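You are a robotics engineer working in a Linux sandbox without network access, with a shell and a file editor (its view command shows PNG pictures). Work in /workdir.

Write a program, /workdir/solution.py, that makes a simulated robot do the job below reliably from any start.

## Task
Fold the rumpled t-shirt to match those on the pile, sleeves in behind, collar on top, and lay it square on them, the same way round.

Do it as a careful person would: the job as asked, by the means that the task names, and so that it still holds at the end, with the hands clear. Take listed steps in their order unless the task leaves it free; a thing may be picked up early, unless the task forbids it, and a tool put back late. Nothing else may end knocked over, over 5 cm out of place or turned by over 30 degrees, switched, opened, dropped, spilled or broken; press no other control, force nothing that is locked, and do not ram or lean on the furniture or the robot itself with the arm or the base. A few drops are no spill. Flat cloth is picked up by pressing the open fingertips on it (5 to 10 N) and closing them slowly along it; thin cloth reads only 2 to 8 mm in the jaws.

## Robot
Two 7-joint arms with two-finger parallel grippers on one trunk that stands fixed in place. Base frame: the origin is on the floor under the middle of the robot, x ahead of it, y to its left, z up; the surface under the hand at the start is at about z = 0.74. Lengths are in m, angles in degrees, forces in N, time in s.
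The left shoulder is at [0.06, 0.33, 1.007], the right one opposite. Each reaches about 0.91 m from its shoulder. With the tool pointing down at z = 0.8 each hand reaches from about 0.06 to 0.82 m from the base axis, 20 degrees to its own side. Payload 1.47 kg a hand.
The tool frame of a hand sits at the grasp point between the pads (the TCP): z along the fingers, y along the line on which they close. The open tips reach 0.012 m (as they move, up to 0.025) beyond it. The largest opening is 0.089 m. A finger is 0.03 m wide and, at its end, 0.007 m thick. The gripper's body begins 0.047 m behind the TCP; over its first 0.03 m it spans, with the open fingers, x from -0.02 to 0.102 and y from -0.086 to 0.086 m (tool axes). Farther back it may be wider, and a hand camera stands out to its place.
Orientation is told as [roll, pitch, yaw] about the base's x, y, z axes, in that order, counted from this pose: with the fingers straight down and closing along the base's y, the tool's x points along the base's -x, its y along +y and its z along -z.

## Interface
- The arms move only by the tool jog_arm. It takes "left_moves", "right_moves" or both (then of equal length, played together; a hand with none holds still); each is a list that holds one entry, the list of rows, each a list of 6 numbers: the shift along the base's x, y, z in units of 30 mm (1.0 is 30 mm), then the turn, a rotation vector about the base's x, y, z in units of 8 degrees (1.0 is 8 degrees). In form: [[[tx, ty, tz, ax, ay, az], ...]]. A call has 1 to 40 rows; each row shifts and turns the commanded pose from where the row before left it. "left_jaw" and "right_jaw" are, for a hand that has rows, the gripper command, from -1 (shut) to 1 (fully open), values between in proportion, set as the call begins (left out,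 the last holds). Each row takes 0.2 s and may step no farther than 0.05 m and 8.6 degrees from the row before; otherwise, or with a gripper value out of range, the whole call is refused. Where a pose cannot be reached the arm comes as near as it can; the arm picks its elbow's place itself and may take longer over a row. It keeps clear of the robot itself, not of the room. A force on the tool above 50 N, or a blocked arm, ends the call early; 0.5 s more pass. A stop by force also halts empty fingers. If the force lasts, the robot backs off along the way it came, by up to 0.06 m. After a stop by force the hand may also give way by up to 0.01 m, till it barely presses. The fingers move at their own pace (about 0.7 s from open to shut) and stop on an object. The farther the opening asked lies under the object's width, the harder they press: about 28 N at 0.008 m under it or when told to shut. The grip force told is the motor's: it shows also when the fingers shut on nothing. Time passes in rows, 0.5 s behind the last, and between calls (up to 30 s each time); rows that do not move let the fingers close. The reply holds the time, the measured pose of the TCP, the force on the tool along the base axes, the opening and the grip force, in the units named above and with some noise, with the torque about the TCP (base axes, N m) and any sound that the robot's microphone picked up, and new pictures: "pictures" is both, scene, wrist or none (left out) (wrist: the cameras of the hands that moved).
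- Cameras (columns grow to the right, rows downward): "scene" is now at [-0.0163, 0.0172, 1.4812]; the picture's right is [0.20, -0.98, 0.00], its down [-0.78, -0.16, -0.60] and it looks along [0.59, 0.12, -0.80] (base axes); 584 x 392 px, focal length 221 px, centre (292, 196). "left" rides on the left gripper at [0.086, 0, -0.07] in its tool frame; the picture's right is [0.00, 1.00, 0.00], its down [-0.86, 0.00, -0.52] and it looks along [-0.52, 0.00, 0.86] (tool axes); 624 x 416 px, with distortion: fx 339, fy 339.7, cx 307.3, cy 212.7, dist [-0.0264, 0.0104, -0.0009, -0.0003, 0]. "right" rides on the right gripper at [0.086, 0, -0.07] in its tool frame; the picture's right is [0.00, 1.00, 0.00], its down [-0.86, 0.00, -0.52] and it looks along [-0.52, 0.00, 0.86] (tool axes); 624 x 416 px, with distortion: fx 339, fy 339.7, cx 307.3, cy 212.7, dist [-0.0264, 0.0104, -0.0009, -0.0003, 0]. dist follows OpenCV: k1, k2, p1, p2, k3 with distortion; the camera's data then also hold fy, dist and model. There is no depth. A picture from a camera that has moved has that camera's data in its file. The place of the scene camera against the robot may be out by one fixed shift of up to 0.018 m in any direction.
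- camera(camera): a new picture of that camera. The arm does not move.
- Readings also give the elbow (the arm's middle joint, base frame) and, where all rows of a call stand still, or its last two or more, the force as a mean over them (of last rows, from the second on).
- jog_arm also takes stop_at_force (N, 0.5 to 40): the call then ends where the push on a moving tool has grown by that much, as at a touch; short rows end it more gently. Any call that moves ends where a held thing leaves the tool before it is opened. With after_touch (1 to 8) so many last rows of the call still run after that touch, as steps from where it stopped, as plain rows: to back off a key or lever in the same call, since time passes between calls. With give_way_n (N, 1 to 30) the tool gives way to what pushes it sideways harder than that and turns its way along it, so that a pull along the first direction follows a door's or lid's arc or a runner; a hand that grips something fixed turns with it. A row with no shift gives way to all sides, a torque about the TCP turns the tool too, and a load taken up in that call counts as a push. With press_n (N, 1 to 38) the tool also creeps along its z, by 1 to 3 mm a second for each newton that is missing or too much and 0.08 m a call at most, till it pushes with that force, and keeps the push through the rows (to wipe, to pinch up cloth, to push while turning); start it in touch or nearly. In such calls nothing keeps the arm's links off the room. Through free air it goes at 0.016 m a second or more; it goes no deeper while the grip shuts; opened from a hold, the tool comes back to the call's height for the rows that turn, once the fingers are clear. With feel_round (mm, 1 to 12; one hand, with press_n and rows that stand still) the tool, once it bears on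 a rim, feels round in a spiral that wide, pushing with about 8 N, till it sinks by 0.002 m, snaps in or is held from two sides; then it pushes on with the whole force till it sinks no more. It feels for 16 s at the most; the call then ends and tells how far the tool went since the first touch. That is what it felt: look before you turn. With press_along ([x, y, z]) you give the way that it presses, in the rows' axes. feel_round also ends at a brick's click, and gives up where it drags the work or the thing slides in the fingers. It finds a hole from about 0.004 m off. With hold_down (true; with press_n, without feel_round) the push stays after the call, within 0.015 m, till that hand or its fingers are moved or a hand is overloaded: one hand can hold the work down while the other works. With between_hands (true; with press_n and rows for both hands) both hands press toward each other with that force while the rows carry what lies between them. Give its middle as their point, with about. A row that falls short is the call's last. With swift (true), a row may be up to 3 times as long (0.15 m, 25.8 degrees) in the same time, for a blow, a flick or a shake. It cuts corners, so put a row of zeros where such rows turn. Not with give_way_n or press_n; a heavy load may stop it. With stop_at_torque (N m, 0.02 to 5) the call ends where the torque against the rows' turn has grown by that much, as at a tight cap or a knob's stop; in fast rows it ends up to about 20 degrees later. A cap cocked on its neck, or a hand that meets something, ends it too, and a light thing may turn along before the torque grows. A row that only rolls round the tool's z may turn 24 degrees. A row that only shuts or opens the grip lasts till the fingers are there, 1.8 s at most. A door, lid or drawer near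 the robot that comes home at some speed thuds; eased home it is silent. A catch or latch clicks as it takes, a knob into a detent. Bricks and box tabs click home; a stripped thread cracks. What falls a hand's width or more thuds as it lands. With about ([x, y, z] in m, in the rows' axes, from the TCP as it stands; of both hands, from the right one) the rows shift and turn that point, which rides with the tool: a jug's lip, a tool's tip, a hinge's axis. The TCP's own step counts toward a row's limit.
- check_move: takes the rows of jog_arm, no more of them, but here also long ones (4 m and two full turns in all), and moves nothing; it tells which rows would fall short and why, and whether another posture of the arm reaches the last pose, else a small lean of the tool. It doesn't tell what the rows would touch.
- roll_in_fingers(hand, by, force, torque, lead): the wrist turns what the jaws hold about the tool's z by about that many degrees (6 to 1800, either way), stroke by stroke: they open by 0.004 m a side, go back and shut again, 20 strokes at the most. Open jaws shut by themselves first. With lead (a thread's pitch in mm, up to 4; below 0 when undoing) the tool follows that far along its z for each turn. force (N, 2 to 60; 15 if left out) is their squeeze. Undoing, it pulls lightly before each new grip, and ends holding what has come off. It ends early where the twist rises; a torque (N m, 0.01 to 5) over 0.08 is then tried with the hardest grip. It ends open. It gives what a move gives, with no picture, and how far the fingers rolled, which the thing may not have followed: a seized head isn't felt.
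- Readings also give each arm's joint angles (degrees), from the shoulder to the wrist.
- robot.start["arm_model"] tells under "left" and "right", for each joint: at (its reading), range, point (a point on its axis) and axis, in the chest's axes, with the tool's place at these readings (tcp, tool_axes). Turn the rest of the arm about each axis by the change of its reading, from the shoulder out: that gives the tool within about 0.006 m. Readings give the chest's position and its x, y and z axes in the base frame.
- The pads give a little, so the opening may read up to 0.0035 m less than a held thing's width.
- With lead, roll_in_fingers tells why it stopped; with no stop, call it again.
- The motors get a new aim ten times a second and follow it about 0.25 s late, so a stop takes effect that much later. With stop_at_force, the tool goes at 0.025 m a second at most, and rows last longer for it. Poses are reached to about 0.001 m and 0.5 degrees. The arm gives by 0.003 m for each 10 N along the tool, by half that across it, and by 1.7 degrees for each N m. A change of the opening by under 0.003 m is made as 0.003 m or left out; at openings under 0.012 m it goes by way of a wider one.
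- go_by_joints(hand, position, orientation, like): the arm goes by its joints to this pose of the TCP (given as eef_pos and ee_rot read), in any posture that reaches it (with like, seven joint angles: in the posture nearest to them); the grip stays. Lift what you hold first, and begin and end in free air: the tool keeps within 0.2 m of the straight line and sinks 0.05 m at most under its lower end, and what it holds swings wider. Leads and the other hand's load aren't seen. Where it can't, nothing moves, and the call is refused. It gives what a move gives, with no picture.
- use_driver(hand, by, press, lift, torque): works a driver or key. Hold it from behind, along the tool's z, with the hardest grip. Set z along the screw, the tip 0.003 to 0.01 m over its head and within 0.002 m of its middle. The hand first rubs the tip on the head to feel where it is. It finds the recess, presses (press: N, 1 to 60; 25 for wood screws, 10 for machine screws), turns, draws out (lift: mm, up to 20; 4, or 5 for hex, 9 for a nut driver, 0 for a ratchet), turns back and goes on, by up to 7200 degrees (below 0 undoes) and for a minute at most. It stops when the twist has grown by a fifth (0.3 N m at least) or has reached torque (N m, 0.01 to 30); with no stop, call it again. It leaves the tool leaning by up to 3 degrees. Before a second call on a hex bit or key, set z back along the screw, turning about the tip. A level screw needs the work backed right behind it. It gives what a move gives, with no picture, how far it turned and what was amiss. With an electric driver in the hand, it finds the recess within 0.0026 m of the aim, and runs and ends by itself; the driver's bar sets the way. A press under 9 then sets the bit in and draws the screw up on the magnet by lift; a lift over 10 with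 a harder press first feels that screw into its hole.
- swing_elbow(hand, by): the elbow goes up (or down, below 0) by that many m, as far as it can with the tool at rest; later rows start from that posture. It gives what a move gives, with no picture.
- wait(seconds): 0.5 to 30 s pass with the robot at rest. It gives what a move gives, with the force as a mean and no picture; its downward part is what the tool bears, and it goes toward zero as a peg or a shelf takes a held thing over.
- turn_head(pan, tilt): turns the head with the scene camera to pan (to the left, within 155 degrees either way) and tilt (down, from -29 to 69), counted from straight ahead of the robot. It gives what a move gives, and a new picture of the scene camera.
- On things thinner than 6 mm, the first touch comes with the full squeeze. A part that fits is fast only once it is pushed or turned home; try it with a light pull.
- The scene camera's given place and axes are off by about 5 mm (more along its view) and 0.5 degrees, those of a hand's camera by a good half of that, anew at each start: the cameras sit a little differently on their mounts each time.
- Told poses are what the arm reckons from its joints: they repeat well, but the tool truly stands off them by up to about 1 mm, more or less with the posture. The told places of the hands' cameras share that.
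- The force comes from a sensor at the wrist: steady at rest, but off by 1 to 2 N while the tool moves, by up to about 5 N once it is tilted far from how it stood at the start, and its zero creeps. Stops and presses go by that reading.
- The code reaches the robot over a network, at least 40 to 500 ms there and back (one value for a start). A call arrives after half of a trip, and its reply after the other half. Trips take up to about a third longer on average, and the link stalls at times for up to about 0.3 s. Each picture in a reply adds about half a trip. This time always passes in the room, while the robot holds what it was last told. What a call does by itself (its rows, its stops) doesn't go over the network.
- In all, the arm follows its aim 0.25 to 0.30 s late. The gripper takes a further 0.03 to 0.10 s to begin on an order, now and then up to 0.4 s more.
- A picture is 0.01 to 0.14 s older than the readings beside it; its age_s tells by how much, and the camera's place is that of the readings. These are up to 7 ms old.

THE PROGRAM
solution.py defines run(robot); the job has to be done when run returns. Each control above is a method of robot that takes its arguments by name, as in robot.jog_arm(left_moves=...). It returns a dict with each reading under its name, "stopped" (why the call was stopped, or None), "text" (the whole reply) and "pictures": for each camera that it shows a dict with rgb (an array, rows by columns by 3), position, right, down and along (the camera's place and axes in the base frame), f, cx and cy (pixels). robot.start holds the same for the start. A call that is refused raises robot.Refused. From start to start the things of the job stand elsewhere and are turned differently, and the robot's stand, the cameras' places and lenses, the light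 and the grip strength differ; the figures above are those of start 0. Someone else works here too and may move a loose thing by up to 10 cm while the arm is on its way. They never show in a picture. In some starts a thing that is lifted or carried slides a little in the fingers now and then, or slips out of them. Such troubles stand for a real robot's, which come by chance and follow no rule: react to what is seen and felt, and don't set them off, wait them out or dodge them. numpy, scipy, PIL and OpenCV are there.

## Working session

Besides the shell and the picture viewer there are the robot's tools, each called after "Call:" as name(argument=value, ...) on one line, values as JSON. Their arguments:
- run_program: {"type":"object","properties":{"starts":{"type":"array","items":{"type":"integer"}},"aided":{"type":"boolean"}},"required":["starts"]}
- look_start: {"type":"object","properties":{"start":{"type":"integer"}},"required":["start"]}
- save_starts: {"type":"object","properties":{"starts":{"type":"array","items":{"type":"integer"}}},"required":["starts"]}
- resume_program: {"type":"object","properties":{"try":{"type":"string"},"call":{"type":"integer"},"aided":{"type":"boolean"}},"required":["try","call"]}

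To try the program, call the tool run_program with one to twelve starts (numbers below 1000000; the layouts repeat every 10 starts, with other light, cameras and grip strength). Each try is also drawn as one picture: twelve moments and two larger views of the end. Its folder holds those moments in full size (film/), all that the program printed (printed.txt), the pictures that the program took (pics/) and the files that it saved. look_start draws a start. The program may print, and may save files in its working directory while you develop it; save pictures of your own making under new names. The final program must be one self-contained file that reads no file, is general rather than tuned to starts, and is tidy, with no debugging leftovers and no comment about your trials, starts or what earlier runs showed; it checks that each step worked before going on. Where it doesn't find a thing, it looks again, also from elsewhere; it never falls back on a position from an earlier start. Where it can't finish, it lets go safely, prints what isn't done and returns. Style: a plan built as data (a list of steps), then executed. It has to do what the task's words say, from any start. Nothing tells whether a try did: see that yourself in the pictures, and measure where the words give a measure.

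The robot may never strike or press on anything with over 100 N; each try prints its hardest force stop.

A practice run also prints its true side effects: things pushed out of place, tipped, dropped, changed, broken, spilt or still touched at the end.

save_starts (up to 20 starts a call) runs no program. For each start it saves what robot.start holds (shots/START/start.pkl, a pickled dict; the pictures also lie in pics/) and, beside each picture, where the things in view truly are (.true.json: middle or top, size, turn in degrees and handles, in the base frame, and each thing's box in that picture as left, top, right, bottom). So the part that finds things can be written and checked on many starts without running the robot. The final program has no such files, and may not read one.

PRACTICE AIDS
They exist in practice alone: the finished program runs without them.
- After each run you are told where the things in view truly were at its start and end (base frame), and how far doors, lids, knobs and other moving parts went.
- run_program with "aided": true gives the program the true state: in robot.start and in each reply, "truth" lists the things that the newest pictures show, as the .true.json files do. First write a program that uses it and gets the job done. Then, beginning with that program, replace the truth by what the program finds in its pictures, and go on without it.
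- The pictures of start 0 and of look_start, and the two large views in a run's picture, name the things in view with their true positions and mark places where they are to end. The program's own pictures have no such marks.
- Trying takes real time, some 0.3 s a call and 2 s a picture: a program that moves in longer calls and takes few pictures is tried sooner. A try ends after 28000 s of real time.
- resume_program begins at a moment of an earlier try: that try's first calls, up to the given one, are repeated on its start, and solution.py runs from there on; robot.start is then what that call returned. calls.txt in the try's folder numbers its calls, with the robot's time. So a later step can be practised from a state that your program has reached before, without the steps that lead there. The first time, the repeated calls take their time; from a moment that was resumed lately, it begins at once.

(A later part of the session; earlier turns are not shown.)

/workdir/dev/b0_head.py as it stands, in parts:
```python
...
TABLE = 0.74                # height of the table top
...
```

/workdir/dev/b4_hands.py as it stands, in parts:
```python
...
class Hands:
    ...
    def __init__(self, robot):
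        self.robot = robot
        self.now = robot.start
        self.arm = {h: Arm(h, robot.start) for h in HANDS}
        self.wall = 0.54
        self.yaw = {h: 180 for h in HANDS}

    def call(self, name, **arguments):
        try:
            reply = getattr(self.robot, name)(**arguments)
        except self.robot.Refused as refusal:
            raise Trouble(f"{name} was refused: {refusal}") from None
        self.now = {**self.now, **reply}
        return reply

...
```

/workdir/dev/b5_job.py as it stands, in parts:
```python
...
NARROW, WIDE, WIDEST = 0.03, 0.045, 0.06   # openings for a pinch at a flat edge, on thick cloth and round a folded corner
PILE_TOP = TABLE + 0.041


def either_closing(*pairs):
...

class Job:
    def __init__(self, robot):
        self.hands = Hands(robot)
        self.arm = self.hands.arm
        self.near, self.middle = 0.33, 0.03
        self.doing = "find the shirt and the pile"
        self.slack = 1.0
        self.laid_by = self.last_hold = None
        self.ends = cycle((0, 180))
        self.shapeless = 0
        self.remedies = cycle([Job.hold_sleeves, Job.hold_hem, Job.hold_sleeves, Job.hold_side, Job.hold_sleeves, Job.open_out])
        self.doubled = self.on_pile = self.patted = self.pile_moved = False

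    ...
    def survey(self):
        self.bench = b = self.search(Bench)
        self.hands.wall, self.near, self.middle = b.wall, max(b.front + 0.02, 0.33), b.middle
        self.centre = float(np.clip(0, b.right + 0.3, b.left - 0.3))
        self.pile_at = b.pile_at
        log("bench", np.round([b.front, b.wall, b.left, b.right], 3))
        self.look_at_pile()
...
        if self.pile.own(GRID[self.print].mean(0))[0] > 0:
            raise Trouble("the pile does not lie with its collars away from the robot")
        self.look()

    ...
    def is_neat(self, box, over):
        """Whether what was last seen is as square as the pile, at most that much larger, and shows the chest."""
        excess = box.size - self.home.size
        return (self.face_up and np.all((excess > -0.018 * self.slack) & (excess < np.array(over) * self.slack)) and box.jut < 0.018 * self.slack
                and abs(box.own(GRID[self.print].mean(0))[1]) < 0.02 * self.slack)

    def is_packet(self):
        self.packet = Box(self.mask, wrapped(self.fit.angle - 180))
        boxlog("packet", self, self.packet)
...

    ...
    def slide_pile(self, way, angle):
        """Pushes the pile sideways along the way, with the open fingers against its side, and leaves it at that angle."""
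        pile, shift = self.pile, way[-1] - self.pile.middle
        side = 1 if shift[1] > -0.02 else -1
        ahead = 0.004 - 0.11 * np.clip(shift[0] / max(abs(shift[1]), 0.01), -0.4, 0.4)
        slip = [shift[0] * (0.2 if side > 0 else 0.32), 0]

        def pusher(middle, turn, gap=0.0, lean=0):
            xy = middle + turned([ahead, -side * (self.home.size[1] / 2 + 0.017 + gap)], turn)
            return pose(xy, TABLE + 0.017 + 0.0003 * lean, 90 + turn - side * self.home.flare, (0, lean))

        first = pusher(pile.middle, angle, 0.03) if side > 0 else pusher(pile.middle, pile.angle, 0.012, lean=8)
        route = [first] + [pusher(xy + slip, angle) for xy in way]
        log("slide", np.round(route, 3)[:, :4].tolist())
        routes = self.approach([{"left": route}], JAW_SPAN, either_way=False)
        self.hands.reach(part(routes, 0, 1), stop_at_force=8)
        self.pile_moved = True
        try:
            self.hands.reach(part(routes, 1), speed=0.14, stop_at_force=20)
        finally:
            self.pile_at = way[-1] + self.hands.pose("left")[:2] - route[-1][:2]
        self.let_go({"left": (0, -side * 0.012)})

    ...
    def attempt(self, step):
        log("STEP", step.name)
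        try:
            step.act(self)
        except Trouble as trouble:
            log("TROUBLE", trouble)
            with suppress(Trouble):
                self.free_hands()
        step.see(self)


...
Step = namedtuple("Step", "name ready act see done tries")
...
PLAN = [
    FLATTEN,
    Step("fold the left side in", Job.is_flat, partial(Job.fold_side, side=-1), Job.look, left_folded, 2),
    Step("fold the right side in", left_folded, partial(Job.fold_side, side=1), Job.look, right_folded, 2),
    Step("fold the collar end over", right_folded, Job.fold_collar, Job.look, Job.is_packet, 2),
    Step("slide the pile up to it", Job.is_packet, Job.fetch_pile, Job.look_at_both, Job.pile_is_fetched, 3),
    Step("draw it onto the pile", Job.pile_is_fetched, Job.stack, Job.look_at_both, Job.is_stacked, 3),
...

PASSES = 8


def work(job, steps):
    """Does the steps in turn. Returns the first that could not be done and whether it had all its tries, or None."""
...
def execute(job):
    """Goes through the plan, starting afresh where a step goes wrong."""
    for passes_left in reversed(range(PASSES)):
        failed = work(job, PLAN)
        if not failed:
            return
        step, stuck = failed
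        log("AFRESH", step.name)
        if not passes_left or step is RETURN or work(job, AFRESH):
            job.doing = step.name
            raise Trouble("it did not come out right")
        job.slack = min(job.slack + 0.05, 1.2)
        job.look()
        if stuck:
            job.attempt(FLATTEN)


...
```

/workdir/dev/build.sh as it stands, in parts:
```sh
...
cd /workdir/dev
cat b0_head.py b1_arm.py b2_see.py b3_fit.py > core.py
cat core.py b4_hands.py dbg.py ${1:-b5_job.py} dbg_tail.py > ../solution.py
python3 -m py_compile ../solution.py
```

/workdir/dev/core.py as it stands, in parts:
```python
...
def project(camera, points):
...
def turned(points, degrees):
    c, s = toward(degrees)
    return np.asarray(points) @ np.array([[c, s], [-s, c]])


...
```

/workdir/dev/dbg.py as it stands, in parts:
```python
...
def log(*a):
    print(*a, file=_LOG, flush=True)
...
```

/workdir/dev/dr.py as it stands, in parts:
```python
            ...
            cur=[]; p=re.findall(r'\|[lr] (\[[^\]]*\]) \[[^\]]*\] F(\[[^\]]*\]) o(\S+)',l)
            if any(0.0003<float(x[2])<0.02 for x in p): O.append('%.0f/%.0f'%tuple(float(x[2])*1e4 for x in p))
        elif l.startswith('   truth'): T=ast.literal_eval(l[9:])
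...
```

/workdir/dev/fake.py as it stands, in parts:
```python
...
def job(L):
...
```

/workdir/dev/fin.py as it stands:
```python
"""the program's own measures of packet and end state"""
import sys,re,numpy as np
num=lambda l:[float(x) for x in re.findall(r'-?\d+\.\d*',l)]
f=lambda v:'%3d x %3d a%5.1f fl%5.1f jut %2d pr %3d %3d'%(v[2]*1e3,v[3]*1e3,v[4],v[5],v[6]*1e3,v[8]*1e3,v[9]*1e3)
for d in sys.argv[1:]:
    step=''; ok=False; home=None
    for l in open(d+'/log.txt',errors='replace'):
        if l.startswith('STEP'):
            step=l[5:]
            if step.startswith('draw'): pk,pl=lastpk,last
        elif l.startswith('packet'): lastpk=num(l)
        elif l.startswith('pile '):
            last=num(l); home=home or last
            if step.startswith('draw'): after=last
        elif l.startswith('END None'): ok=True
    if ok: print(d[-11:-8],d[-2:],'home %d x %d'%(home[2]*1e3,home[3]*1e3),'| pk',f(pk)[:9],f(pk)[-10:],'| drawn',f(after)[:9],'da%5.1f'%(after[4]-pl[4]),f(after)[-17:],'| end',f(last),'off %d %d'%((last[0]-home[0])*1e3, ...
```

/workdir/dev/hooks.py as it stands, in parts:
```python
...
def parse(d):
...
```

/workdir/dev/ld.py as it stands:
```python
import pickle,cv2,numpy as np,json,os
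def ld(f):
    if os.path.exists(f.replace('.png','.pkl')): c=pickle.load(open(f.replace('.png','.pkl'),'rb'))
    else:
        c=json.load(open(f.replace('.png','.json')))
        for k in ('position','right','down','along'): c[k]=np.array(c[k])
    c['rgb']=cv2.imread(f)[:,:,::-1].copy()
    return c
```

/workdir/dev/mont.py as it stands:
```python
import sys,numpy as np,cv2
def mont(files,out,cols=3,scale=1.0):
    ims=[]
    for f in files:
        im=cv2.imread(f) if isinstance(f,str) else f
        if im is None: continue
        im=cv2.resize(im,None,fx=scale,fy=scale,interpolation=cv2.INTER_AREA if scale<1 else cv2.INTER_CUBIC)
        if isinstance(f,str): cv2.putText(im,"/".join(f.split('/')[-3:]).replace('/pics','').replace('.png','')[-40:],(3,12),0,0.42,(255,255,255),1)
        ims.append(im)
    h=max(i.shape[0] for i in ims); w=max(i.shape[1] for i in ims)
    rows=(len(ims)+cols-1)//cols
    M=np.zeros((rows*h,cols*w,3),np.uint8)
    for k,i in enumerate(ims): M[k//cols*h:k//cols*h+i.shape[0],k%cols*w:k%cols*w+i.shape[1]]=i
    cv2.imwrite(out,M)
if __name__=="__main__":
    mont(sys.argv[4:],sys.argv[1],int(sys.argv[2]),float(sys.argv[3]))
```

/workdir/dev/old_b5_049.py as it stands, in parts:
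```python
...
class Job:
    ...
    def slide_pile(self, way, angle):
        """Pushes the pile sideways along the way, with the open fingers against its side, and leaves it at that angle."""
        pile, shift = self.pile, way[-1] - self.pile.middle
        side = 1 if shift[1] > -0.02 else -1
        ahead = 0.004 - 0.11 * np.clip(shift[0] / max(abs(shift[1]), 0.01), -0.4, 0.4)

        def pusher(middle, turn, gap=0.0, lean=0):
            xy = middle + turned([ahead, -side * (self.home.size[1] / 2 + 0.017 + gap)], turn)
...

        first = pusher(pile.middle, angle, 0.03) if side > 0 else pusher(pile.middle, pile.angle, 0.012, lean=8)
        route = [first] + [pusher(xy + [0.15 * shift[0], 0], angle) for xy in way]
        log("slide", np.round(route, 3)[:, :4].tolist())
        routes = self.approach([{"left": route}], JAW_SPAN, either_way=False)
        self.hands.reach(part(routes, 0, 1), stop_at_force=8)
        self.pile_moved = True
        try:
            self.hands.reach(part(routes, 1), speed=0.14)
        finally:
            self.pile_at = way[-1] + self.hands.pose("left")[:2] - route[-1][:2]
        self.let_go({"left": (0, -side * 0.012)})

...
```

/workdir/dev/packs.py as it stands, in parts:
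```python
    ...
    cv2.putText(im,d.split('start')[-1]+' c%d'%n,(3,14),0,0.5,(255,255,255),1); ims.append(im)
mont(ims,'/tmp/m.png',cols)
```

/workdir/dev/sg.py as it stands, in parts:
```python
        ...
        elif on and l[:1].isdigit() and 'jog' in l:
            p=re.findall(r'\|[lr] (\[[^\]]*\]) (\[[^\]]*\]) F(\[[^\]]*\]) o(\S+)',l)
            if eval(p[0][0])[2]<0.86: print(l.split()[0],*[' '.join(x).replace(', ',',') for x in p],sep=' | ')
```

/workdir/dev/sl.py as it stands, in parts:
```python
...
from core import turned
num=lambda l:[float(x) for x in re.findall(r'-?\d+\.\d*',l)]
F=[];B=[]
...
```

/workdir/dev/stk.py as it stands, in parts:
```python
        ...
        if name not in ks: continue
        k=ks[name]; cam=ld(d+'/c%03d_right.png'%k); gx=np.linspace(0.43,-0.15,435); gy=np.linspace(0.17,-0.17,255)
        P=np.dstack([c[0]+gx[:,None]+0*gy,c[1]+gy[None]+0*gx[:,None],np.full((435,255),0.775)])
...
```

```bash
cd /workdir/dev; for s in 91 98; do echo $s; sed -n '/STEP slide the pile up/,$p' ../runs/050_start$s/log.txt | grep -av " truth\|^area\|^risk\|go_by" | sed 's/|r .*//; s/ E\[.*//; s/real [0-9.]*//' | grep -av "o0.0 \|o0.0[0-7]" | head -26 | cut -c1-230; done
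```

```text
91
STEP slide the pile up to it
120 jog_arm t 297.1  stop None |l [0.5025, 0.5474, 1.1201] [-6.7, 29.9, 177.8] F[-0.6, -0.2, 0.3] o0.0888 g0.0
   piletruth {'centre': [0.605, 0.607, 0.771], 'size': [0.215, 0.244, 0.021], 'yaw': -89.0, 'tilt': 0, 'foot_top_z': [0.761, 0.781]}
   piletruth {'centre': [0.613, 0.612, 0.75], 'size': [0.215, 0.244, 0.021], 'yaw': -91.0, 'tilt': 0, 'foot_top_z': [0.738, 0.762]}
pile [0.602 0.609] [0.231 0.208] angle 1.1 flare 2.9 jut 0.004 print 0.0040 [-0.041  0.009] creases 15
slide [[0.631, 0.742, 0.759, 94.032], [0.456, 0.424, 0.757, 92.282], [0.456, 0.184, 0.757, 92.282]]
122 jog_arm t 301.0  stop None |l [0.6329, 0.7414, 0.8253] [-1.0, -7.8, 94.1] F[0.5, -0.1, 2.3] o0.0888 g0.5
123 jog_arm t 304.3  stop None |l [0.6289, 0.7425, 0.7546] [-0.5, -8.3, 94.1] F[0.2, 0.0, 1.5] o0.0888 g0.4
124 jog_arm t 329.1  stop None |l [0.4559, 0.1836, 0.7566] [0.2, 0.0, 92.4] F[-0.9, 0.7, 0.5] o0.0888 g0.0
125 jog_arm t 330.7  stop None |l [0.456, 0.1952, 0.817] [0.1, 0.0, 92.4] F[0.0, 0.4, 0.7] o0.0888 g0.0
126 jog_arm t 331.9  stop None |l [0.4562, 0.3026, 1.0092] [0.0, 0.1, 92.5] F[0.0, 0.2, 0.7] o0.0888 g0.1
pile [0.54  0.094] [0.161 0.246] angle 4.2 flare 39.7 jut 0.019 print 0.0038 [ 0.    -0.034] creases 9
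pile [0.597 0.081] [0.25  0.226] angle -32.2 flare -16.9 jut 0.019 print 0.0039 [-0.032 -0.046] creases 21
station off [0.13  0.018]
packet [0.783 0.048] [0.169 0.196] angle 3.6 flare 30.4 jut 0.024 print 0.0034 [-0.012 -0.008] creases 10
AFRESH slide the pile up to it
STEP slide the pile back
slide [[0.603, -0.07, 0.757, 88.193], [0.609, 0.488, 0.757, 88.193]]
133 jog_arm t 344.1  stop None |l [0.6017, -0.0711, 0.816] [-0.1, -0.2, 88.3] F[-0.5, -0.2, 0.3] o0.0888 g0.1
134 jog_arm t 347.1  stop None |l [0.6049, -0.0693, 0.7579] [-0.4, 0.0, 88.3] F[0.3, 0.1, 0.7] o0.0888 g0.0
135 jog_arm t 370.1  stop None |l [0.6079, 0.4895, 0.7579] [0.2, 0.2, 87.8] F[-0.4, -0.3, 0.9] o0.0888 g0.5
136 jog_arm t 371.9  stop None |l [0.6082, 0.4771, 0.818] [0.1, 0.2, 87.8] F[-0.1, 0.1, 0.4] o0.0888 g0.0
137 jog_arm t 373.1  stop None |l [0.6083, 0.4769, 1.0098] [0.0, 0.2, 87.8] F[-0.1, 0.2, 0.2] o0.0888 g0.0
139 jog_arm t 376.5  stop None |l [0.5016, 0.549, 1.1206] [-7.0, 29.7, 177.6] F[-0.8, 0.1, 0.0] o0.0888 g0.1
   piletruth {'centre': [0.632, 0.614, 0.771], 'size': [0.215, 0.244, 0.021], 'yaw': -54.0, 'tilt': 0, 'foot_top_z': [0.761, 0.781]}
   piletruth {'centre': [0.639, 0.614, 0.75], 'size': [0.215, 0.244, 0.021], 'yaw': -57.0, 'tilt': 0, 'foot_top_z': [0.738, 0.762]}
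98
STEP slide the pile up to it
92 jog_arm t 257.8  stop None |l [0.403, 0.5464, 1.1202] [-6.7, 29.9, 178.4] F[0.0, 0.0, 0.1] o0.0889 g0.0
   piletruth {'centre': [0.505, 0.607, 0.771], 'size': [0.215, 0.244, 0.021], 'yaw': -89.0, 'tilt': 0, 'foot_top_z': [0.761, 0.781]}
   piletruth {'centre': [0.513, 0.612, 0.75], 'size': [0.215, 0.244, 0.021], 'yaw': -91.0, 'tilt': 0, 'foot_top_z': [0.738, 0.762]}
pile [0.503 0.607] [0.229 0.206] angle 1.3 flare 2.9 jut 0.003 print 0.0040 [-0.041  0.008] creases 16
slide [[0.523, 0.74, 0.759, 94.168], [0.404, 0.426, 0.757, 93.294], [0.404, 0.186, 0.757, 93.294]]
94 jog_arm t 262.4  stop None |l [0.5226, 0.7397, 0.8208] [-0.3, -7.7, 94.1] F[0.6, 0.3, 0.7] o0.0889 g0.1
95 jog_arm t 265.7  stop None |l [0.5224, 0.7395, 0.7581] [-1.0, -7.9, 94.3] F[0.1, 0.1, 0.1] o0.0889 g0.0
96 jog_arm t 289.8  stop None |l [0.4034, 0.1859, 0.7572] [0.2, -0.4, 93.6] F[0.0, 1.0, 0.3] o0.0889 g0.1
97 jog_arm t 291.6  stop None |l [0.4032, 0.1976, 0.8172] [0.2, -0.4, 93.6] F[0.3, 0.4, 0.3] o0.0889 g0.0
98 jog_arm t 293.1  stop None |l [0.4399, 0.301, 1.0098] [-0.3, 0.1, 93.4] F[0.4, 0.4, 0.2] o0.0889 g0.1
pile [0.43  0.067] [0.232 0.206] angle 1.7 flare 3.1 jut 0.004 print 0.0032 [-0.049  0.008] creases 17
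station off [0.019 0.001]
packet [0.696 0.067] [0.232 0.214] angle 0.1 flare 1.2 jut 0.010 print 0.0052 [-0.027 -0.004] creases 11
station off [0.019 0.001]
packet [0.696 0.067] [0.232 0.214] angle 0.1 flare 1.2 jut 0.010 print 0.0052 [-0.027 -0.004] creases 11
STEP draw it onto the pile
pile [0.422 0.066] [0.238 0.207] angle -1.7 flare 1.9 jut 0.003 print 0.0051 [-0.05  -0.006] creases 21
STEP pat it smooth
pile [0.421 0.066] [0.239 0.209] angle -2.0 flare 2.5 jut 0.003 print 0.0051 [-0.048 -0.007] creases 12
STEP slide the pile back
slide [[0.412, -0.084, 0.757, 88.36], [0.509, 0.487, 0.757, 88.36]]
130 jog_arm t 395.9  stop None |l [0.4128, -0.0827, 0.8183] [0.0, 0.0, 88.3] F[0.3, 0.6, 0.0] o0.0889 g0.0
131 jog_arm t 400.0  stop None |l [0.4107, -0.0841, 0.7553] [0.0, 0.0, 88.3] F[0.5, 0.7, 0.0] o0.0889 g0.0
132 jog_arm t 424.0  stop None |l [0.5098, 0.4865, 0.7581] [0.2, 0.2, 88.4] F[-0.5, -1.5, 1.3] o0.0889 g0.4
133 jog_arm t 425.9  stop None |l [0.5093, 0.4742, 0.8172] [0.0, 0.1, 88.4] F[0.3, 0.5, -0.1] o0.0889 g0.1
```

```bash
cd /workdir/dev; for s in 90 96 97; do grep -a -B4 -A6 -m1 "controller" ../runs/050_start$s/log.txt | grep -av " truth" | sed 's/|r .*//; s/ E\[.*//' | cut -c1-260; done; grep -al "controller" ../runs/*/log.txt; python3 fin.py ../runs/050_start*;  grep -a "^pile" ../runs/050_start94/log.txt | cut -c1-120 | head -8; for s in 90 95 92 99 96; do echo $s; grep -a "^slide\|^station\|^STEP draw\|^AFRESH\|^pile" ../runs/050_start$s/log.txt | uniq | grep -a -B3 "AFRESH slide\|AFRESH draw\|AFRESH pat" | cut -c1-130; done
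```

```text
122 jog_arm t 336.4 real 2.5 stop None |l [0.4542, -0.1486, 0.8186] [-0.2, 0.1, 87.4] F[0.1, 0.1, -0.3] o0.0888 g0.0
123 jog_arm t 340.4 real 4.9 stop None |l [0.4525, -0.1506, 0.7573] [0.4, 0.1, 87.9] F[0.2, 0.6, -0.2] o0.0888 g0.1
TROUBLE jog_arm was refused: the controller broke the call off; the robot may have moved
124 jog_arm t 364.4 real 4.7 stop None |l [0.5515, 0.374, 0.8172] [-0.2, 0.1, 87.8] F[-0.2, 0.1, -0.1] o0.0888 g0.1
125 jog_arm t 365.7 real 1.4 stop None |l [0.5512, 0.375, 1.0097] [-0.2, -0.1, 87.9] F[0.2, 0.4, -0.4] o0.0888 g0.0
126 go_by_joints t 369.1 real 5.2 stop None |l [0.376, 0.2127, 1.3008] [0.1, 42.0, -179.8] F[0.1, 0.0, 0.0] o0.0888 g0.0
129 jog_arm t 372.0 real 2.2 stop None |l [0.4284, -0.0725, 0.8167] [0.0, -0.6, 88.0] F[0.3, -0.4, 0.6] o0.0887 g0.0
130 jog_arm t 375.1 real 3.1 stop None |l [0.4291, -0.0726, 0.7576] [-0.3, 0.2, 88.0] F[-0.2, -0.3, 0.3] o0.0887 g0.0
TROUBLE jog_arm was refused: the controller broke the call off; the robot may have moved
131 jog_arm t 400.2 real 4.4 stop None |l [0.5527, 0.4718, 0.8176] [-0.2, 0.3, 88.1] F[-0.1, -0.2, 0.3] o0.0887 g0.1
132 jog_arm t 402.3 real 2.4 stop None |l [0.5537, 0.4716, 1.0088] [0.1, -0.2, 88.0] F[0.0, -0.2, 0.2] o0.0887 g0.1
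133 go_by_joints t 405.5 real 4.9 stop None |l [0.3756, 0.3133, 1.2997] [0.0, 42.0, -179.8] F[-0.4, -0.6, 0.3] o0.0887 g0.1
130 jog_arm t 407.4 real 2.4 stop None |l [0.3834, -0.1025, 0.8172] [0.0, -0.3, 87.7] F[0.5, -0.6, 0.1] o0.0888 g0.1
131 jog_arm t 411.4 real 4.5 stop None |l [0.3834, -0.1022, 0.757] [-0.2, 0.5, 87.6] F[0.2, -0.7, -0.5] o0.0888 g0.0
TROUBLE jog_arm was refused: the controller broke the call off; the robot may have moved
132 jog_arm t 437.0 real 3.0 stop None |l [0.4986, 0.4469, 0.8179] [0.0, 0.0, 87.7] F[-0.2, -0.5, -0.9] o0.0888 g0.1
133 jog_arm t 438.5 real 1.4 stop None |l [0.4991, 0.4473, 1.0091] [-0.1, 0.0, 87.8] F[0.3, -0.4, -1.1] o0.0888 g0.0
134 go_by_joints t 445.6 real 8.3 stop None |l [0.3399, 0.3077, 1.3] [0.0, 42.1, -180.0] F[0.7, -1.4, -1.4] o0.0888 g0.1
../runs/050_start90/log.txt
../runs/050_start96/log.txt
../runs/050_start97/log.txt
050 93 home 229 x 207 | pk 228 x 214 pr -28   1 | drawn 244 x 216 da -3.5 jut  2 pr -56   1 | end 242 x 227 a -1.0 fl  0.2 jut  4 pr -56   8 off -6 11
050 96 home 230 x 206 | pk 216 x 230 pr -21  -1 | drawn 233 x 226 da -1.6 jut  7 pr -35  -4 | end 234 x 236 a  3.1 fl  3.2 jut  7 pr -34   8 off 8 16
050 98 home 229 x 207 | pk 232 x 214 pr -27  -4 | drawn 238 x 207 da -3.4 jut  3 pr -50  -6 | end 236 x 230 a -2.6 fl -0.5 jut  4 pr -48  10 off -5 15
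pile [0.558 0.508] [0.232 0.208] angle 0.4 flare 3.0 jut 0.003 print 0.0038 [-0.043  0.008] creases 16
pile [0.558 0.508] [0.232 0.208] angle 0.8 flare 3.1 jut 0.003 print 0.0041 [-0.042  0.008] creases 17
pile [0.456 0.005] [0.228 0.207] angle 2.2 flare 0.9 jut 0.004 print 0.0034 [-0.049  0.008] creases 18
pile [0.45  0.001] [0.237 0.216] angle -1.6 flare -2.1 jut 0.004 print 0.0056 [-0.058 -0.012] creases 19
pile [0.448 0.002] [0.241 0.217] angle -1.2 flare -0.3 jut 0.006 print 0.0058 [-0.055 -0.009] creases 18
pile [0.565 0.525] [0.244 0.239] angle -1.5 flare 0.7 jut 0.004 print 0.0044 [-0.055  0.009] creases 33
pile [0.566 0.508] [0.232 0.208] angle 1.6 flare 3.0 jut 0.003 print 0.0037 [-0.043  0.009] creases 17
pile [0.566 0.507] [0.232 0.209] angle 1.1 flare 3.4 jut 0.003 print 0.0040 [-0.043  0.008] creases 17
90
slide [[0.574, 0.636, 0.759, 95.145], [0.422, 0.358, 0.757, 95.304], [0.422, 0.118, 0.757, 95.304]]
pile [0.499 0.009] [0.226 0.201] angle 32.9 flare -2.4 jut 0.010 print 0.0034 [-0.044  0.01 ] creases 13
station off [0.065 0.012]
AFRESH slide the pile up to it
95
pile [ 0.461 -0.035] [0.164 0.253] angle 5.5 flare 39.7 jut 0.015 print 0.0033 [ 0.004 -0.032] creases 8
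pile [ 0.517 -0.047] [0.247 0.228] angle -34.1 flare -16.6 jut 0.022 print 0.0034 [-0.029 -0.044] creases 19
station off [0.13  0.019]
AFRESH slide the pile up to it
92
STEP draw it onto the pile
pile [0.409 0.011] [0.245 0.247] angle 2.8 flare -1.2 jut 0.006 print 0.0052 [-0.056 -0.018] creases 31
station off [0.007 0.006]
AFRESH draw it onto the pile
99
STEP draw it onto the pile
pile [ 0.386 -0.039] [0.254 0.209] angle -7.4 flare 2.5 jut 0.005 print 0.0047 [-0.064  0.014] creases 38
pile [ 0.385 -0.039] [0.258 0.21 ] angle -7.6 flare 2.6 jut 0.006 print 0.0050 [-0.062  0.012] creases 29
AFRESH pat it smooth
96
```

```bash
cd /workdir/dev; cat > alldraws.py <<'E'
import sys,re
from core import *
from ld import ld
from mont import mont
num=lambda l:[float(x) for x in re.findall(r'-?\d+\.\d*',l)]
ims=[]
def top(d,k,c,t):
    cam=ld(d+'/c%03d_right.png'%k); gx=np.linspace(0.43,-0.15,435); gy=np.linspace(0.17,-0.17,255)
    P=np.dstack([c[0]+gx[:,None]+0*gy,c[1]+gy[None]+0*gx[:,None],np.full((435,255),0.775)])
    u,v=project(cam,P); im=cv2.remap(cam['rgb'][:,:,::-1].copy(),u,v,cv2.INTER_CUBIC)
    im=np.clip(im*(200/np.percentile(im[...,2],90)),0,255).astype(np.uint8)
    cv2.putText(im,t,(3,14),0,0.5,(255,255,255),1); ims.append(im)
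for d in sys.argv[1:]:
    on=False
    for l in open(d+'/log.txt',errors='replace'):
        if l[:1].isdigit():
            n=int(l.split()[0])
            if on:
                p=re.findall(r'\|[lr] (\[[^\]]*\]) (\[[^\]]*\]) F(\[[^\]]*\]) o(\S+)',l)
                if all(0.0003<float(x[3])<0.02 for x in p): O.append('%.0f/%.0f'%tuple(float(x[3])*1e4 for x in p)); yaw=eval(p[0][1])[2]
        elif l.startswith('packet'): pk=num(l)
        elif l.startswith('STEP'):
            on='draw it' in l
            if on: k0,before,O=n,pl,[]
        elif l.startswith('pile '):
            pl=num(l)
            if on:
                on=False; gap=(pk[0]-pk[2]/2-before[0]-0.118)*1e3; o=turned(np.array(pl[:2])-before[:2],-before[4])*1e3
                print(d[-2:],k0,'pk %d x %d gap %d dang %.1f yaw %d'%(pk[2]*1e3,pk[3]*1e3,gap,before[4]-pk[4],yaw),O,'-> %d x %d moved %d %d da %.1f'%(pl[2]*1e3,pl[3]*1e3,*o,pl[4]-before[4]))
                if pl[2]>0.25 or pl[3]>0.233 or abs(pl[4]-before[4])>5: top(d,k0,before,d[-2:]+' before'); top(d,n,before,'after')
mont(ims,'/tmp/m.png',6)
E
python3 alldraws.py ../runs/050_start* ../runs/049_start*
```

```text
90 98 pk 222 x 208 gap 20 dang 2.3 yaw -106 ['76/84', '73/81', '73/81'] -> 234 x 204 moved -2 0 da -3.4
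92 103 pk 235 x 239 gap 37 dang 2.5 yaw -126 ['72/88', '72/84', '72/88'] -> 245 x 247 moved -5 3 da -1.3
92 306 pk 238 x 210 gap 41 dang 0.8 yaw -129 ['76/64', '76/64', '76/64'] -> 240 x 208 moved -7 1 da 1.4
93 101 pk 228 x 214 gap 43 dang 0.1 yaw -111 ['85/85', '80/80', '80/80'] -> 244 x 216 moved -1 -2 da -3.5
94 97 pk 221 x 208 gap 39 dang 2.6 yaw -108 ['76/79', '73/76', '73/76'] -> 237 x 216 moved -6 -3 da -3.8
94 257 pk 224 x 216 gap 27 dang 1.7 yaw -105 ['76/89', '76/89', '76/89'] -> 239 x 219 moved -6 5 da 0.6
94 403 pk 219 x 219 gap 32 dang 0.0 yaw -110 ['79/89', '76/89', '76/89'] -> 239 x 229 moved -2 3 da -0.8
96 103 pk 231 x 212 gap 36 dang 3.5 yaw -128 ['84/81', '81/81', '81/81'] -> 240 x 223 moved -5 0 da 0.5
96 257 pk 223 x 228 gap 24 dang 2.6 yaw -107 ['72/93', '67/87', '67/87'] -> 236 x 236 moved -5 4 da 3.6
96 472 pk 216 x 230 gap 18 dang 8.7 yaw -119 ['84/75', '81/72', '81/72'] -> 233 x 226 moved -10 0 da -1.6
97 104 pk 232 x 204 gap 44 dang 3.8 yaw -106 ['84/72', '84/67', '84/67'] -> 247 x 211 moved -6 -2 da 1.7
97 313 pk 226 x 212 gap 51 dang 1.1 yaw -110 ['72/77', '67/72', '67/72'] -> 244 x 216 moved -8 1 da 2.7
98 104 pk 232 x 214 gap 31 dang 1.6 yaw -108 ['88/77', '84/77', '84/77'] -> 238 x 207 moved -8 0 da -3.4
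99 131 pk 232 x 205 gap 56 dang 0.4 yaw -110 ['77/83', '72/80', '72/80'] -> 254 x 209 moved -2 -7 da -6.7
99 504 pk 225 x 213 gap 45 dang -1.4 yaw -107 ['96/88', '91/83', '91/83'] -> 245 x 212 moved -15 -2 da -3.6
80 97 pk 228 x 217 gap 28 dang 1.0 yaw -129 ['71/76', '71/76', '71/76'] -> 240 x 222 moved -8 -2 da -0.2
81 97 pk 214 x 220 gap 22 dang 0.2 yaw -107 ['92/83', '89/79', '89/79'] -> 222 x 216 moved -2 -3 da -1.3
82 103 pk 227 x 215 gap 33 dang 1.0 yaw -127 ['76/69', '76/69', '76/69'] -> 240 x 213 moved -5 -1 da -1.6
83 100 pk 230 x 231 gap 39 dang -0.5 yaw -130 ['75/83', '75/83', '75/83'] -> 244 x 231 moved -2 0 da -5.7
84 97 pk 225 x 228 gap 39 dang 0.7 yaw -132 ['87/81', '84/75', '87/81'] -> 234 x 237 moved -4 0 da 0.9
84 276 pk 224 x 216 gap 29 dang -0.4 yaw -130 ['81/93', '81/93', '84/93'] -> 235 x 221 moved -4 -5 da -2.8
85 101 pk 220 x 204 gap 19 dang 0.8 yaw -108 ['76/100', '76/97', '76/97'] -> 237 x 207 moved -9 -7 da -2.6
86 104 pk 231 x 218 gap 33 dang 1.9 yaw -131 ['72/88', '68/85', '72/85'] -> 233 x 225 moved -11 -3 da 1.1
87 104 pk 226 x 212 gap 30 dang 0.4 yaw -130 ['71/82', '71/82', '71/82'] -> 235 x 215 moved -4 -5 da 0.2
88 104 pk 226 x 209 gap 36 dang 3.2 yaw -126 ['76/76', '72/76', '72/76'] -> 236 x 224 moved -5 0 da 2.7
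89 102 pk 226 x 209 gap 48 dang -0.6 yaw -134 ['76/67', '72/65', '72/65'] -> 239 x 205 moved 1 -2 da 0.0
```

View /tmp/m.png

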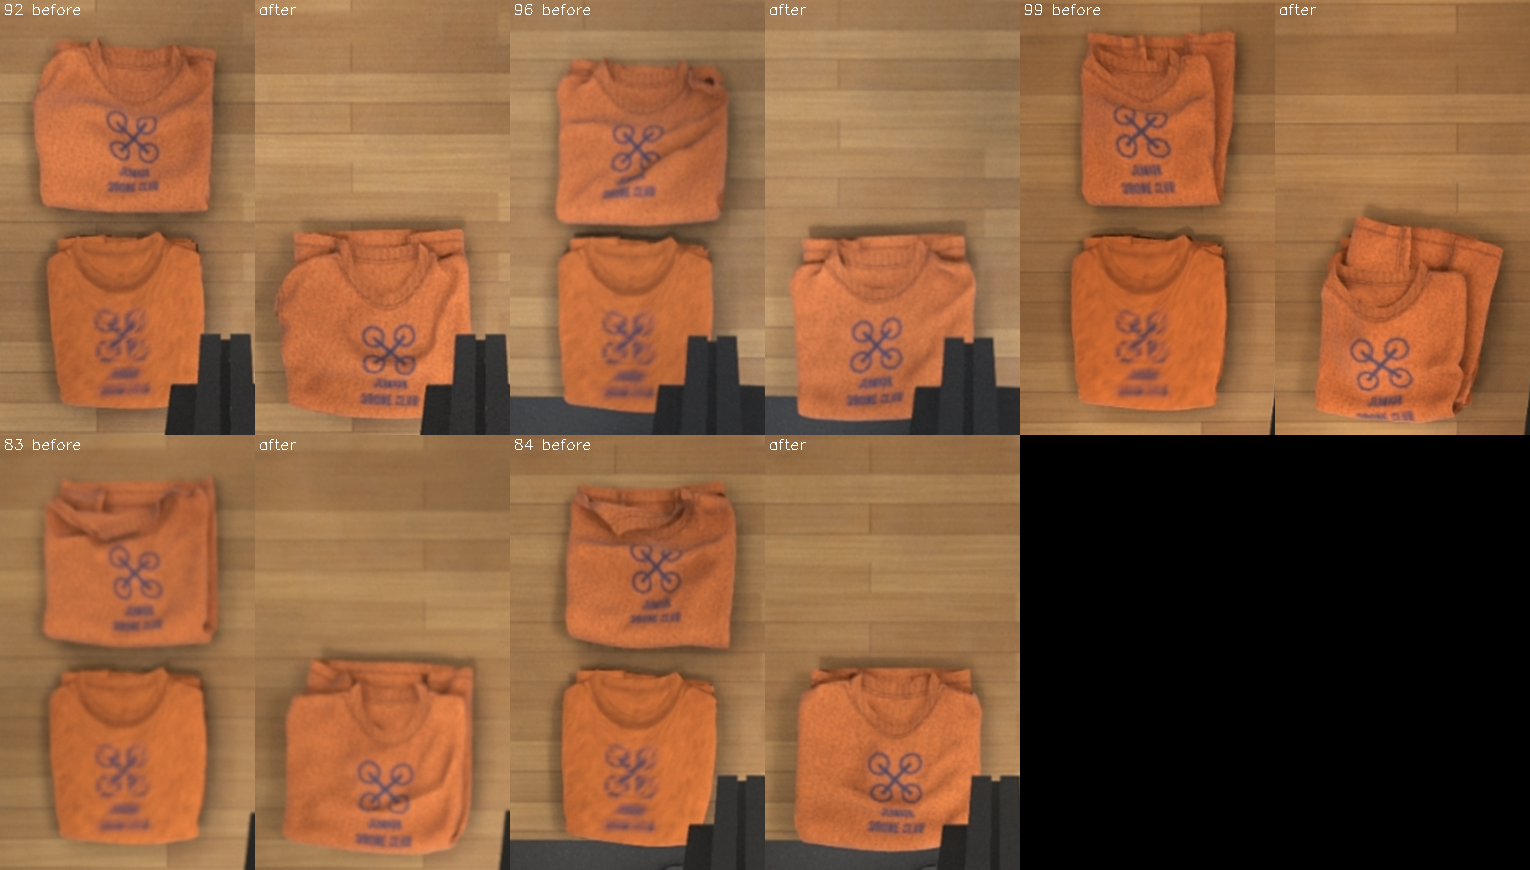

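```bash
cd /workdir/dev; cp b5_job.py old_b5_050.py; python3 - <<'E'
def edit(f,*pairs):
    s=open(f).read()
    for a,b in pairs:
        assert s.count(a)==1,a
        s=s.replace(a,b)
    open(f,'w').write(s)
edit('b5_job.py',
 ("        slip = [shift[0] * (0.2 if side > 0 else 0.32), 0]\n",""),
 ("TABLE + 0.017 + 0.0003 * lean","TABLE + 0.016 + 0.0004 * lean"),
 ("[pusher(xy + slip, angle) for xy in way]","[pusher(xy + [slip * shift[0], 0], angle) for xy, slip in zip(way, (0.15, 0.26))]"),
 ("speed=0.14, stop_at_force=20)","speed=0.14)"),
 ("self.is_neat(self.packet, (0.022, 0.031))","self.is_neat(self.packet, (0.022, 0.027))"),
 ("        self.near, self.middle = 0.33, 0.03\n","        self.near, self.middle = NEAREST, 0.03   # where to look until the bench has been seen\n"),
 ("max(b.front + 0.02, 0.33)","max(b.front + 0.02, NEAREST)"),
 ("PILE_TOP = TABLE + 0.041\n","PILE_TOP = TABLE + 0.041\nNEAREST = 0.33              # the arms work no closer to the trunk than this\n"),
 ("class Job:\n","class Job:\n    \"\"\"What is known of the bench, the shirt and the pile, and the acts and checks that the plan is made of.\"\"\"\n\n"),
 ("""            log("TROUBLE", trouble)
""","""            log("TROUBLE", trouble)
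            print(f"While trying to {step.name}: {trouble}.")
"""),
 ("""        job.slack = min(job.slack + 0.05, 1.2)
""","""        print(f"Could not {step.name}; starting afresh.")
        job.slack += 0.05
"""),
 ("\n\nPASSES = 8\n","PASSES = 5\n"),
 ("    except Trouble as trouble:\n        print(f\"Not done","    except Exception as trouble:\n        print(f\"Not done"),
 ("Step(\"slide the pile up to it\"","Step(\"slide the pile up to the shirt\""),
)
edit('b4_hands.py',
 ("        self.wall = 0.54\n","        self.wall = 0.54   # the arms keep to the right of this until the wall has been seen\n"),
 ("""        except self.robot.Refused as refusal:
""","""        except self.robot.Refused as refusal:
            self.now = {**self.now, **self.robot.wait(seconds=0.5)}
"""))
E
cat > final.py <<'E'
import re,ast,py_compile
DOC='''"""Folds a rumpled t-shirt like those on the pile and lays it square on them.

The shirt is lifted and laid down until it lies flat and face down; then its sides and its collar end are folded over.
The pile stands by a wall, where only one arm gets at it, so it is slid up to the folded shirt, takes it, and is slid back.
All is seen with the hands' cameras. PLAN, at the end, lists the steps, each with the check that it has to pass.
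"""
'''
s=''.join(open(f).read().rstrip('\n')+'\n\n\n' for f in ('b0_head.py','b1_arm.py','b2_see.py','b3_fit.py','b4_hands.py','b5_job.py'))
s=''.join(l for l in s.splitlines(True) if not re.match(r'\s*(log|fitlog|boxlog)\(',l))
s=re.sub(r'\n{4,}','\n\n\n',DOC+s).rstrip('\n')+'\n'
open('../solution.py','w').write(s); py_compile.compile('../solution.py',doraise=True)
t=ast.parse(s)
used={n.id for n in ast.walk(t) if isinstance(n,ast.Name) and isinstance(n.ctx,ast.Load)}|{n.attr for n in ast.walk(t) if isinstance(n,ast.Attribute) and isinstance(n.ctx,ast.Load)}
made={n.id for n in ast.walk(t) if isinstance(n,ast.Name) and isinstance(n.ctx,ast.Store)}|{n.attr for n in ast.walk(t) if isinstance(n,ast.Attribute) and isinstance(n.ctx,ast.Store)}
made|={n.name for n in ast.walk(t) if isinstance(n,(ast.FunctionDef,ast.ClassDef))}|{a.asname or a.name for n in ast.walk(t) if isinstance(n,(ast.Import,ast.ImportFrom)) for a in n.names}|{n.arg for n in ast.walk(t) if isinstance(n,ast.arg)}
print('unused:',sorted(made-used)); print('lines',s.count('\n'),'longest',max(map(len,s.splitlines())), 'log' , re.findall(r'.*\blog\b.*',s))
E
python3 final.py; cat fake.py | head -40
```

```text
unused: ['CubicHermiteSpline', '_', '__init__', 'run']
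lines 1103 longest 159 log ['        light = np.log(np.maximum(self.rgb[..., 0], 1)) * inside']
"""kinematic stand-in for the robot, to check planning offline"""
import pickle,sys,os,numpy as np
os.chdir('/tmp'); sys.path.insert(0,'/workdir')
import solution as S
from solution import *
S.log=lambda *a: print('    ',*a) if VERB[0] else None
VERB=[1]
LAY={0:(0.35,0.69,(0.555,0.507),-0.33),1:(0.40,0.79,(0.604,0.607),-0.23),2:(0.25,0.69,(0.454,0.507),-0.33),3:(0.25,0.59,(0.454,0.407),-0.43),5:(0.30,0.54,(0.504,0.357),-0.48),6:(0.35,0.79,(0.555,0.607),-0.23),7:(0.30,0.79,(0.504,0.607),-0.23),9:(0.20,0.54,(0.404,0.357),-0.48)}
class R:
    class Refused(Exception): pass
    def __init__(s): s.start=pickle.load(open('/workdir/shots/0/start.pkl','rb'))
class Stop(Exception): pass
rect=np.array([[-.118,-.105],[.118,-.105],[.118,.105],[-.118,.105]]); bx=lambda p,a=0:Box(drawn(turned(rect,a)+p),a)
def job(L):
    J=Job(R()); f,w,p,r=LAY[L]
    class B: front=f; wall=w; left=p[1]-0.11; right=r; pile_at=np.array(p); middle=(left+r)/2
    J.bench=b=B; J.hands.wall,J.near,J.middle=w,max(f+0.02,0.33),b.middle
    J.centre=float(np.clip(0,b.right+0.3,b.left-0.3)); J.width=0.216; J.pile=bx(B.pile_at)
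    for h in HANDS:
        P=pose((J.near+0.03,J.middle+SIDE[h]*0.17),1.3,180,(38,0)); J.hands.now[h+'_joint angles']=np.degrees(J.arm[h].postures(P[None],np.array([0.]))[0])
    def prep(choices,ew=True):
        out=[]
        for routes in choices:
            risk,ch=plan(J.arm,routes,J.hands.wall,{h:J.hands.joints(h) for h in HANDS},ew); out.append('%.1f'%risk)
            if risk<1.5: break
        raise Stop('/'.join(out))
    J.hands.prepare=prep
    return J
def T(name,f):
    try: f()
    except (Stop,Trouble) as e: print(name,e,end=' | ')
if __name__=='__main__':
    import time
    VERB[0]=0
    for L in (1,0,6,7,2,3,5,9):
        J=job(L); print('L',L); m,c=J.middle,J.centre; A=np.array; t=time.time(); end=np.clip(J.bench.front+0.45,.77,.828); n=end-0.435
        J.home=J.pile; J.home.flare=2.9; J.pile_at=J.pile.middle; J.look_at_pile=lambda:None
        J.mask=drawn(turned(SHAPE,82)+[J.near+0.18,J.middle-0.17]); J.face_up=True; J.fit=Fit(J.mask,82)
        T('hem',J.hold_hem)
        for a in (0,-6,6):
```

```bash
cd /workdir/dev; grep -n CubicHermite *.py | cut -c1-60; sed -i '/^from scipy.interpolate import CubicHermiteSpline/d' b0_head.py; python3 final.py; cd ..; python3 - <<'E'
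import ast,builtins,solution
t=ast.parse(open('solution.py').read())
loads={n.id for n in ast.walk(t) if isinstance(n,ast.Name) and isinstance(n.ctx,ast.Load)}
local={n.id for n in ast.walk(t) if isinstance(n,ast.Name) and isinstance(n.ctx,ast.Store)}|{n.arg for n in ast.walk(t) if isinstance(n,ast.arg)}|{n.name for n in ast.walk(t) if isinstance(n,(ast.FunctionDef,ast.ExceptHandler))}
print('undefined',loads-local-set(dir(solution))-set(dir(builtins)))
E
diff <(sed -n '/the job$/,$p' solution.py) <(grep -v '^\s*\(log\|fitlog\|boxlog\)(' dev/old_b5_049.py | sed -n '/the job$/,$p') | grep '^[<>]' | cut -c1-170; cp solution.py dev/final_v1.py
```

```text
b0_head.py:10:from scipy.interpolate import CubicHermiteSpli
core.py:10:from scipy.interpolate import CubicHermiteSpline
old_b5_010.py:195:        curve = CubicHermiteSpline([0, 1],
old_b5_011.py:215:        curve = CubicHermiteSpline([0, 1],
old_b5_024.py:330:        curve = CubicHermiteSpline([0, 1],
x_tow.py:22:        curve = CubicHermiteSpline([0, 1], ends,
unused: ['_', '__init__', 'run']
lines 1102 longest 159 log ['        light = np.log(np.maximum(self.rgb[..., 0], 1)) * inside']
undefined set()
< NEAREST = 0.33              # the arms work no closer to the trunk than this
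<     """What is known of the bench, the shirt and the pile, and the acts and checks that the plan is made of."""
< 
<         self.near, self.middle = NEAREST, 0.03   # where to look until the bench has been seen
>         self.near, self.middle = 0.33, 0.03
<         self.hands.wall, self.near, self.middle = b.wall, max(b.front + 0.02, NEAREST), b.middle
>         self.hands.wall, self.near, self.middle = b.wall, max(b.front + 0.02, 0.33), b.middle
<         self.home, self.width = self.pile, self.pile.size[1] - 0.005
>         self.home, self.width = self.pile, self.pile.size[1] - 0.001
<         return self.is_neat(self.packet, (0.022, 0.027))
>         return self.is_neat(self.packet, (0.022, 0.031))
<             return pose(xy, TABLE + 0.016 + 0.0004 * lean, 90 + turn - side * self.home.flare, (0, lean))
>             return pose(xy, TABLE + 0.015 + 0.0005 * lean, 90 + turn - side * self.home.flare, (0, lean))
<         route = [first] + [pusher(xy + [slip * shift[0], 0], angle) for xy, slip in zip(way, (0.15, 0.26))]
>         route = [first] + [pusher(xy + [0.15 * shift[0], 0], angle) for xy in way]
<         return np.array([min(max(xy[0], self.bench.front + 0.075), self.home.middle[0]), xy[1]])
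>         return np.array([min(xy[0], self.home.middle[0]), xy[1]])
<             return [grip, arm.holding(xy, TABLE + 0.06, grip[3])] + [arm.holding(pile.place([x, 0.96 * y + 0.003]), PILE_TOP + z, yaw) for x, z in over]
>             return [grip, arm.holding(xy, TABLE + 0.06, grip[3])] + [arm.holding(pile.place([x, y]), PILE_TOP + z, yaw) for x, z in over]
<             print(f"While trying to {step.name}: {trouble}.")
<     Step("slide the pile up to the shirt", Job.is_packet, Job.fetch_pile, Job.look_at_both, Job.pile_is_fetched, 3),
>     Step("slide the pile up to it", Job.is_packet, Job.fetch_pile, Job.look_at_both, Job.pile_is_fetched, 3),
< PASSES = 5
> 
> 
> PASSES = 8
<         print(f"Could not {step.name}; starting afresh.")
<         job.slack += 0.05
>         job.slack = min(job.slack + 0.05, 1.2)
<     except Exception as trouble:
>     except Trouble as trouble:
```

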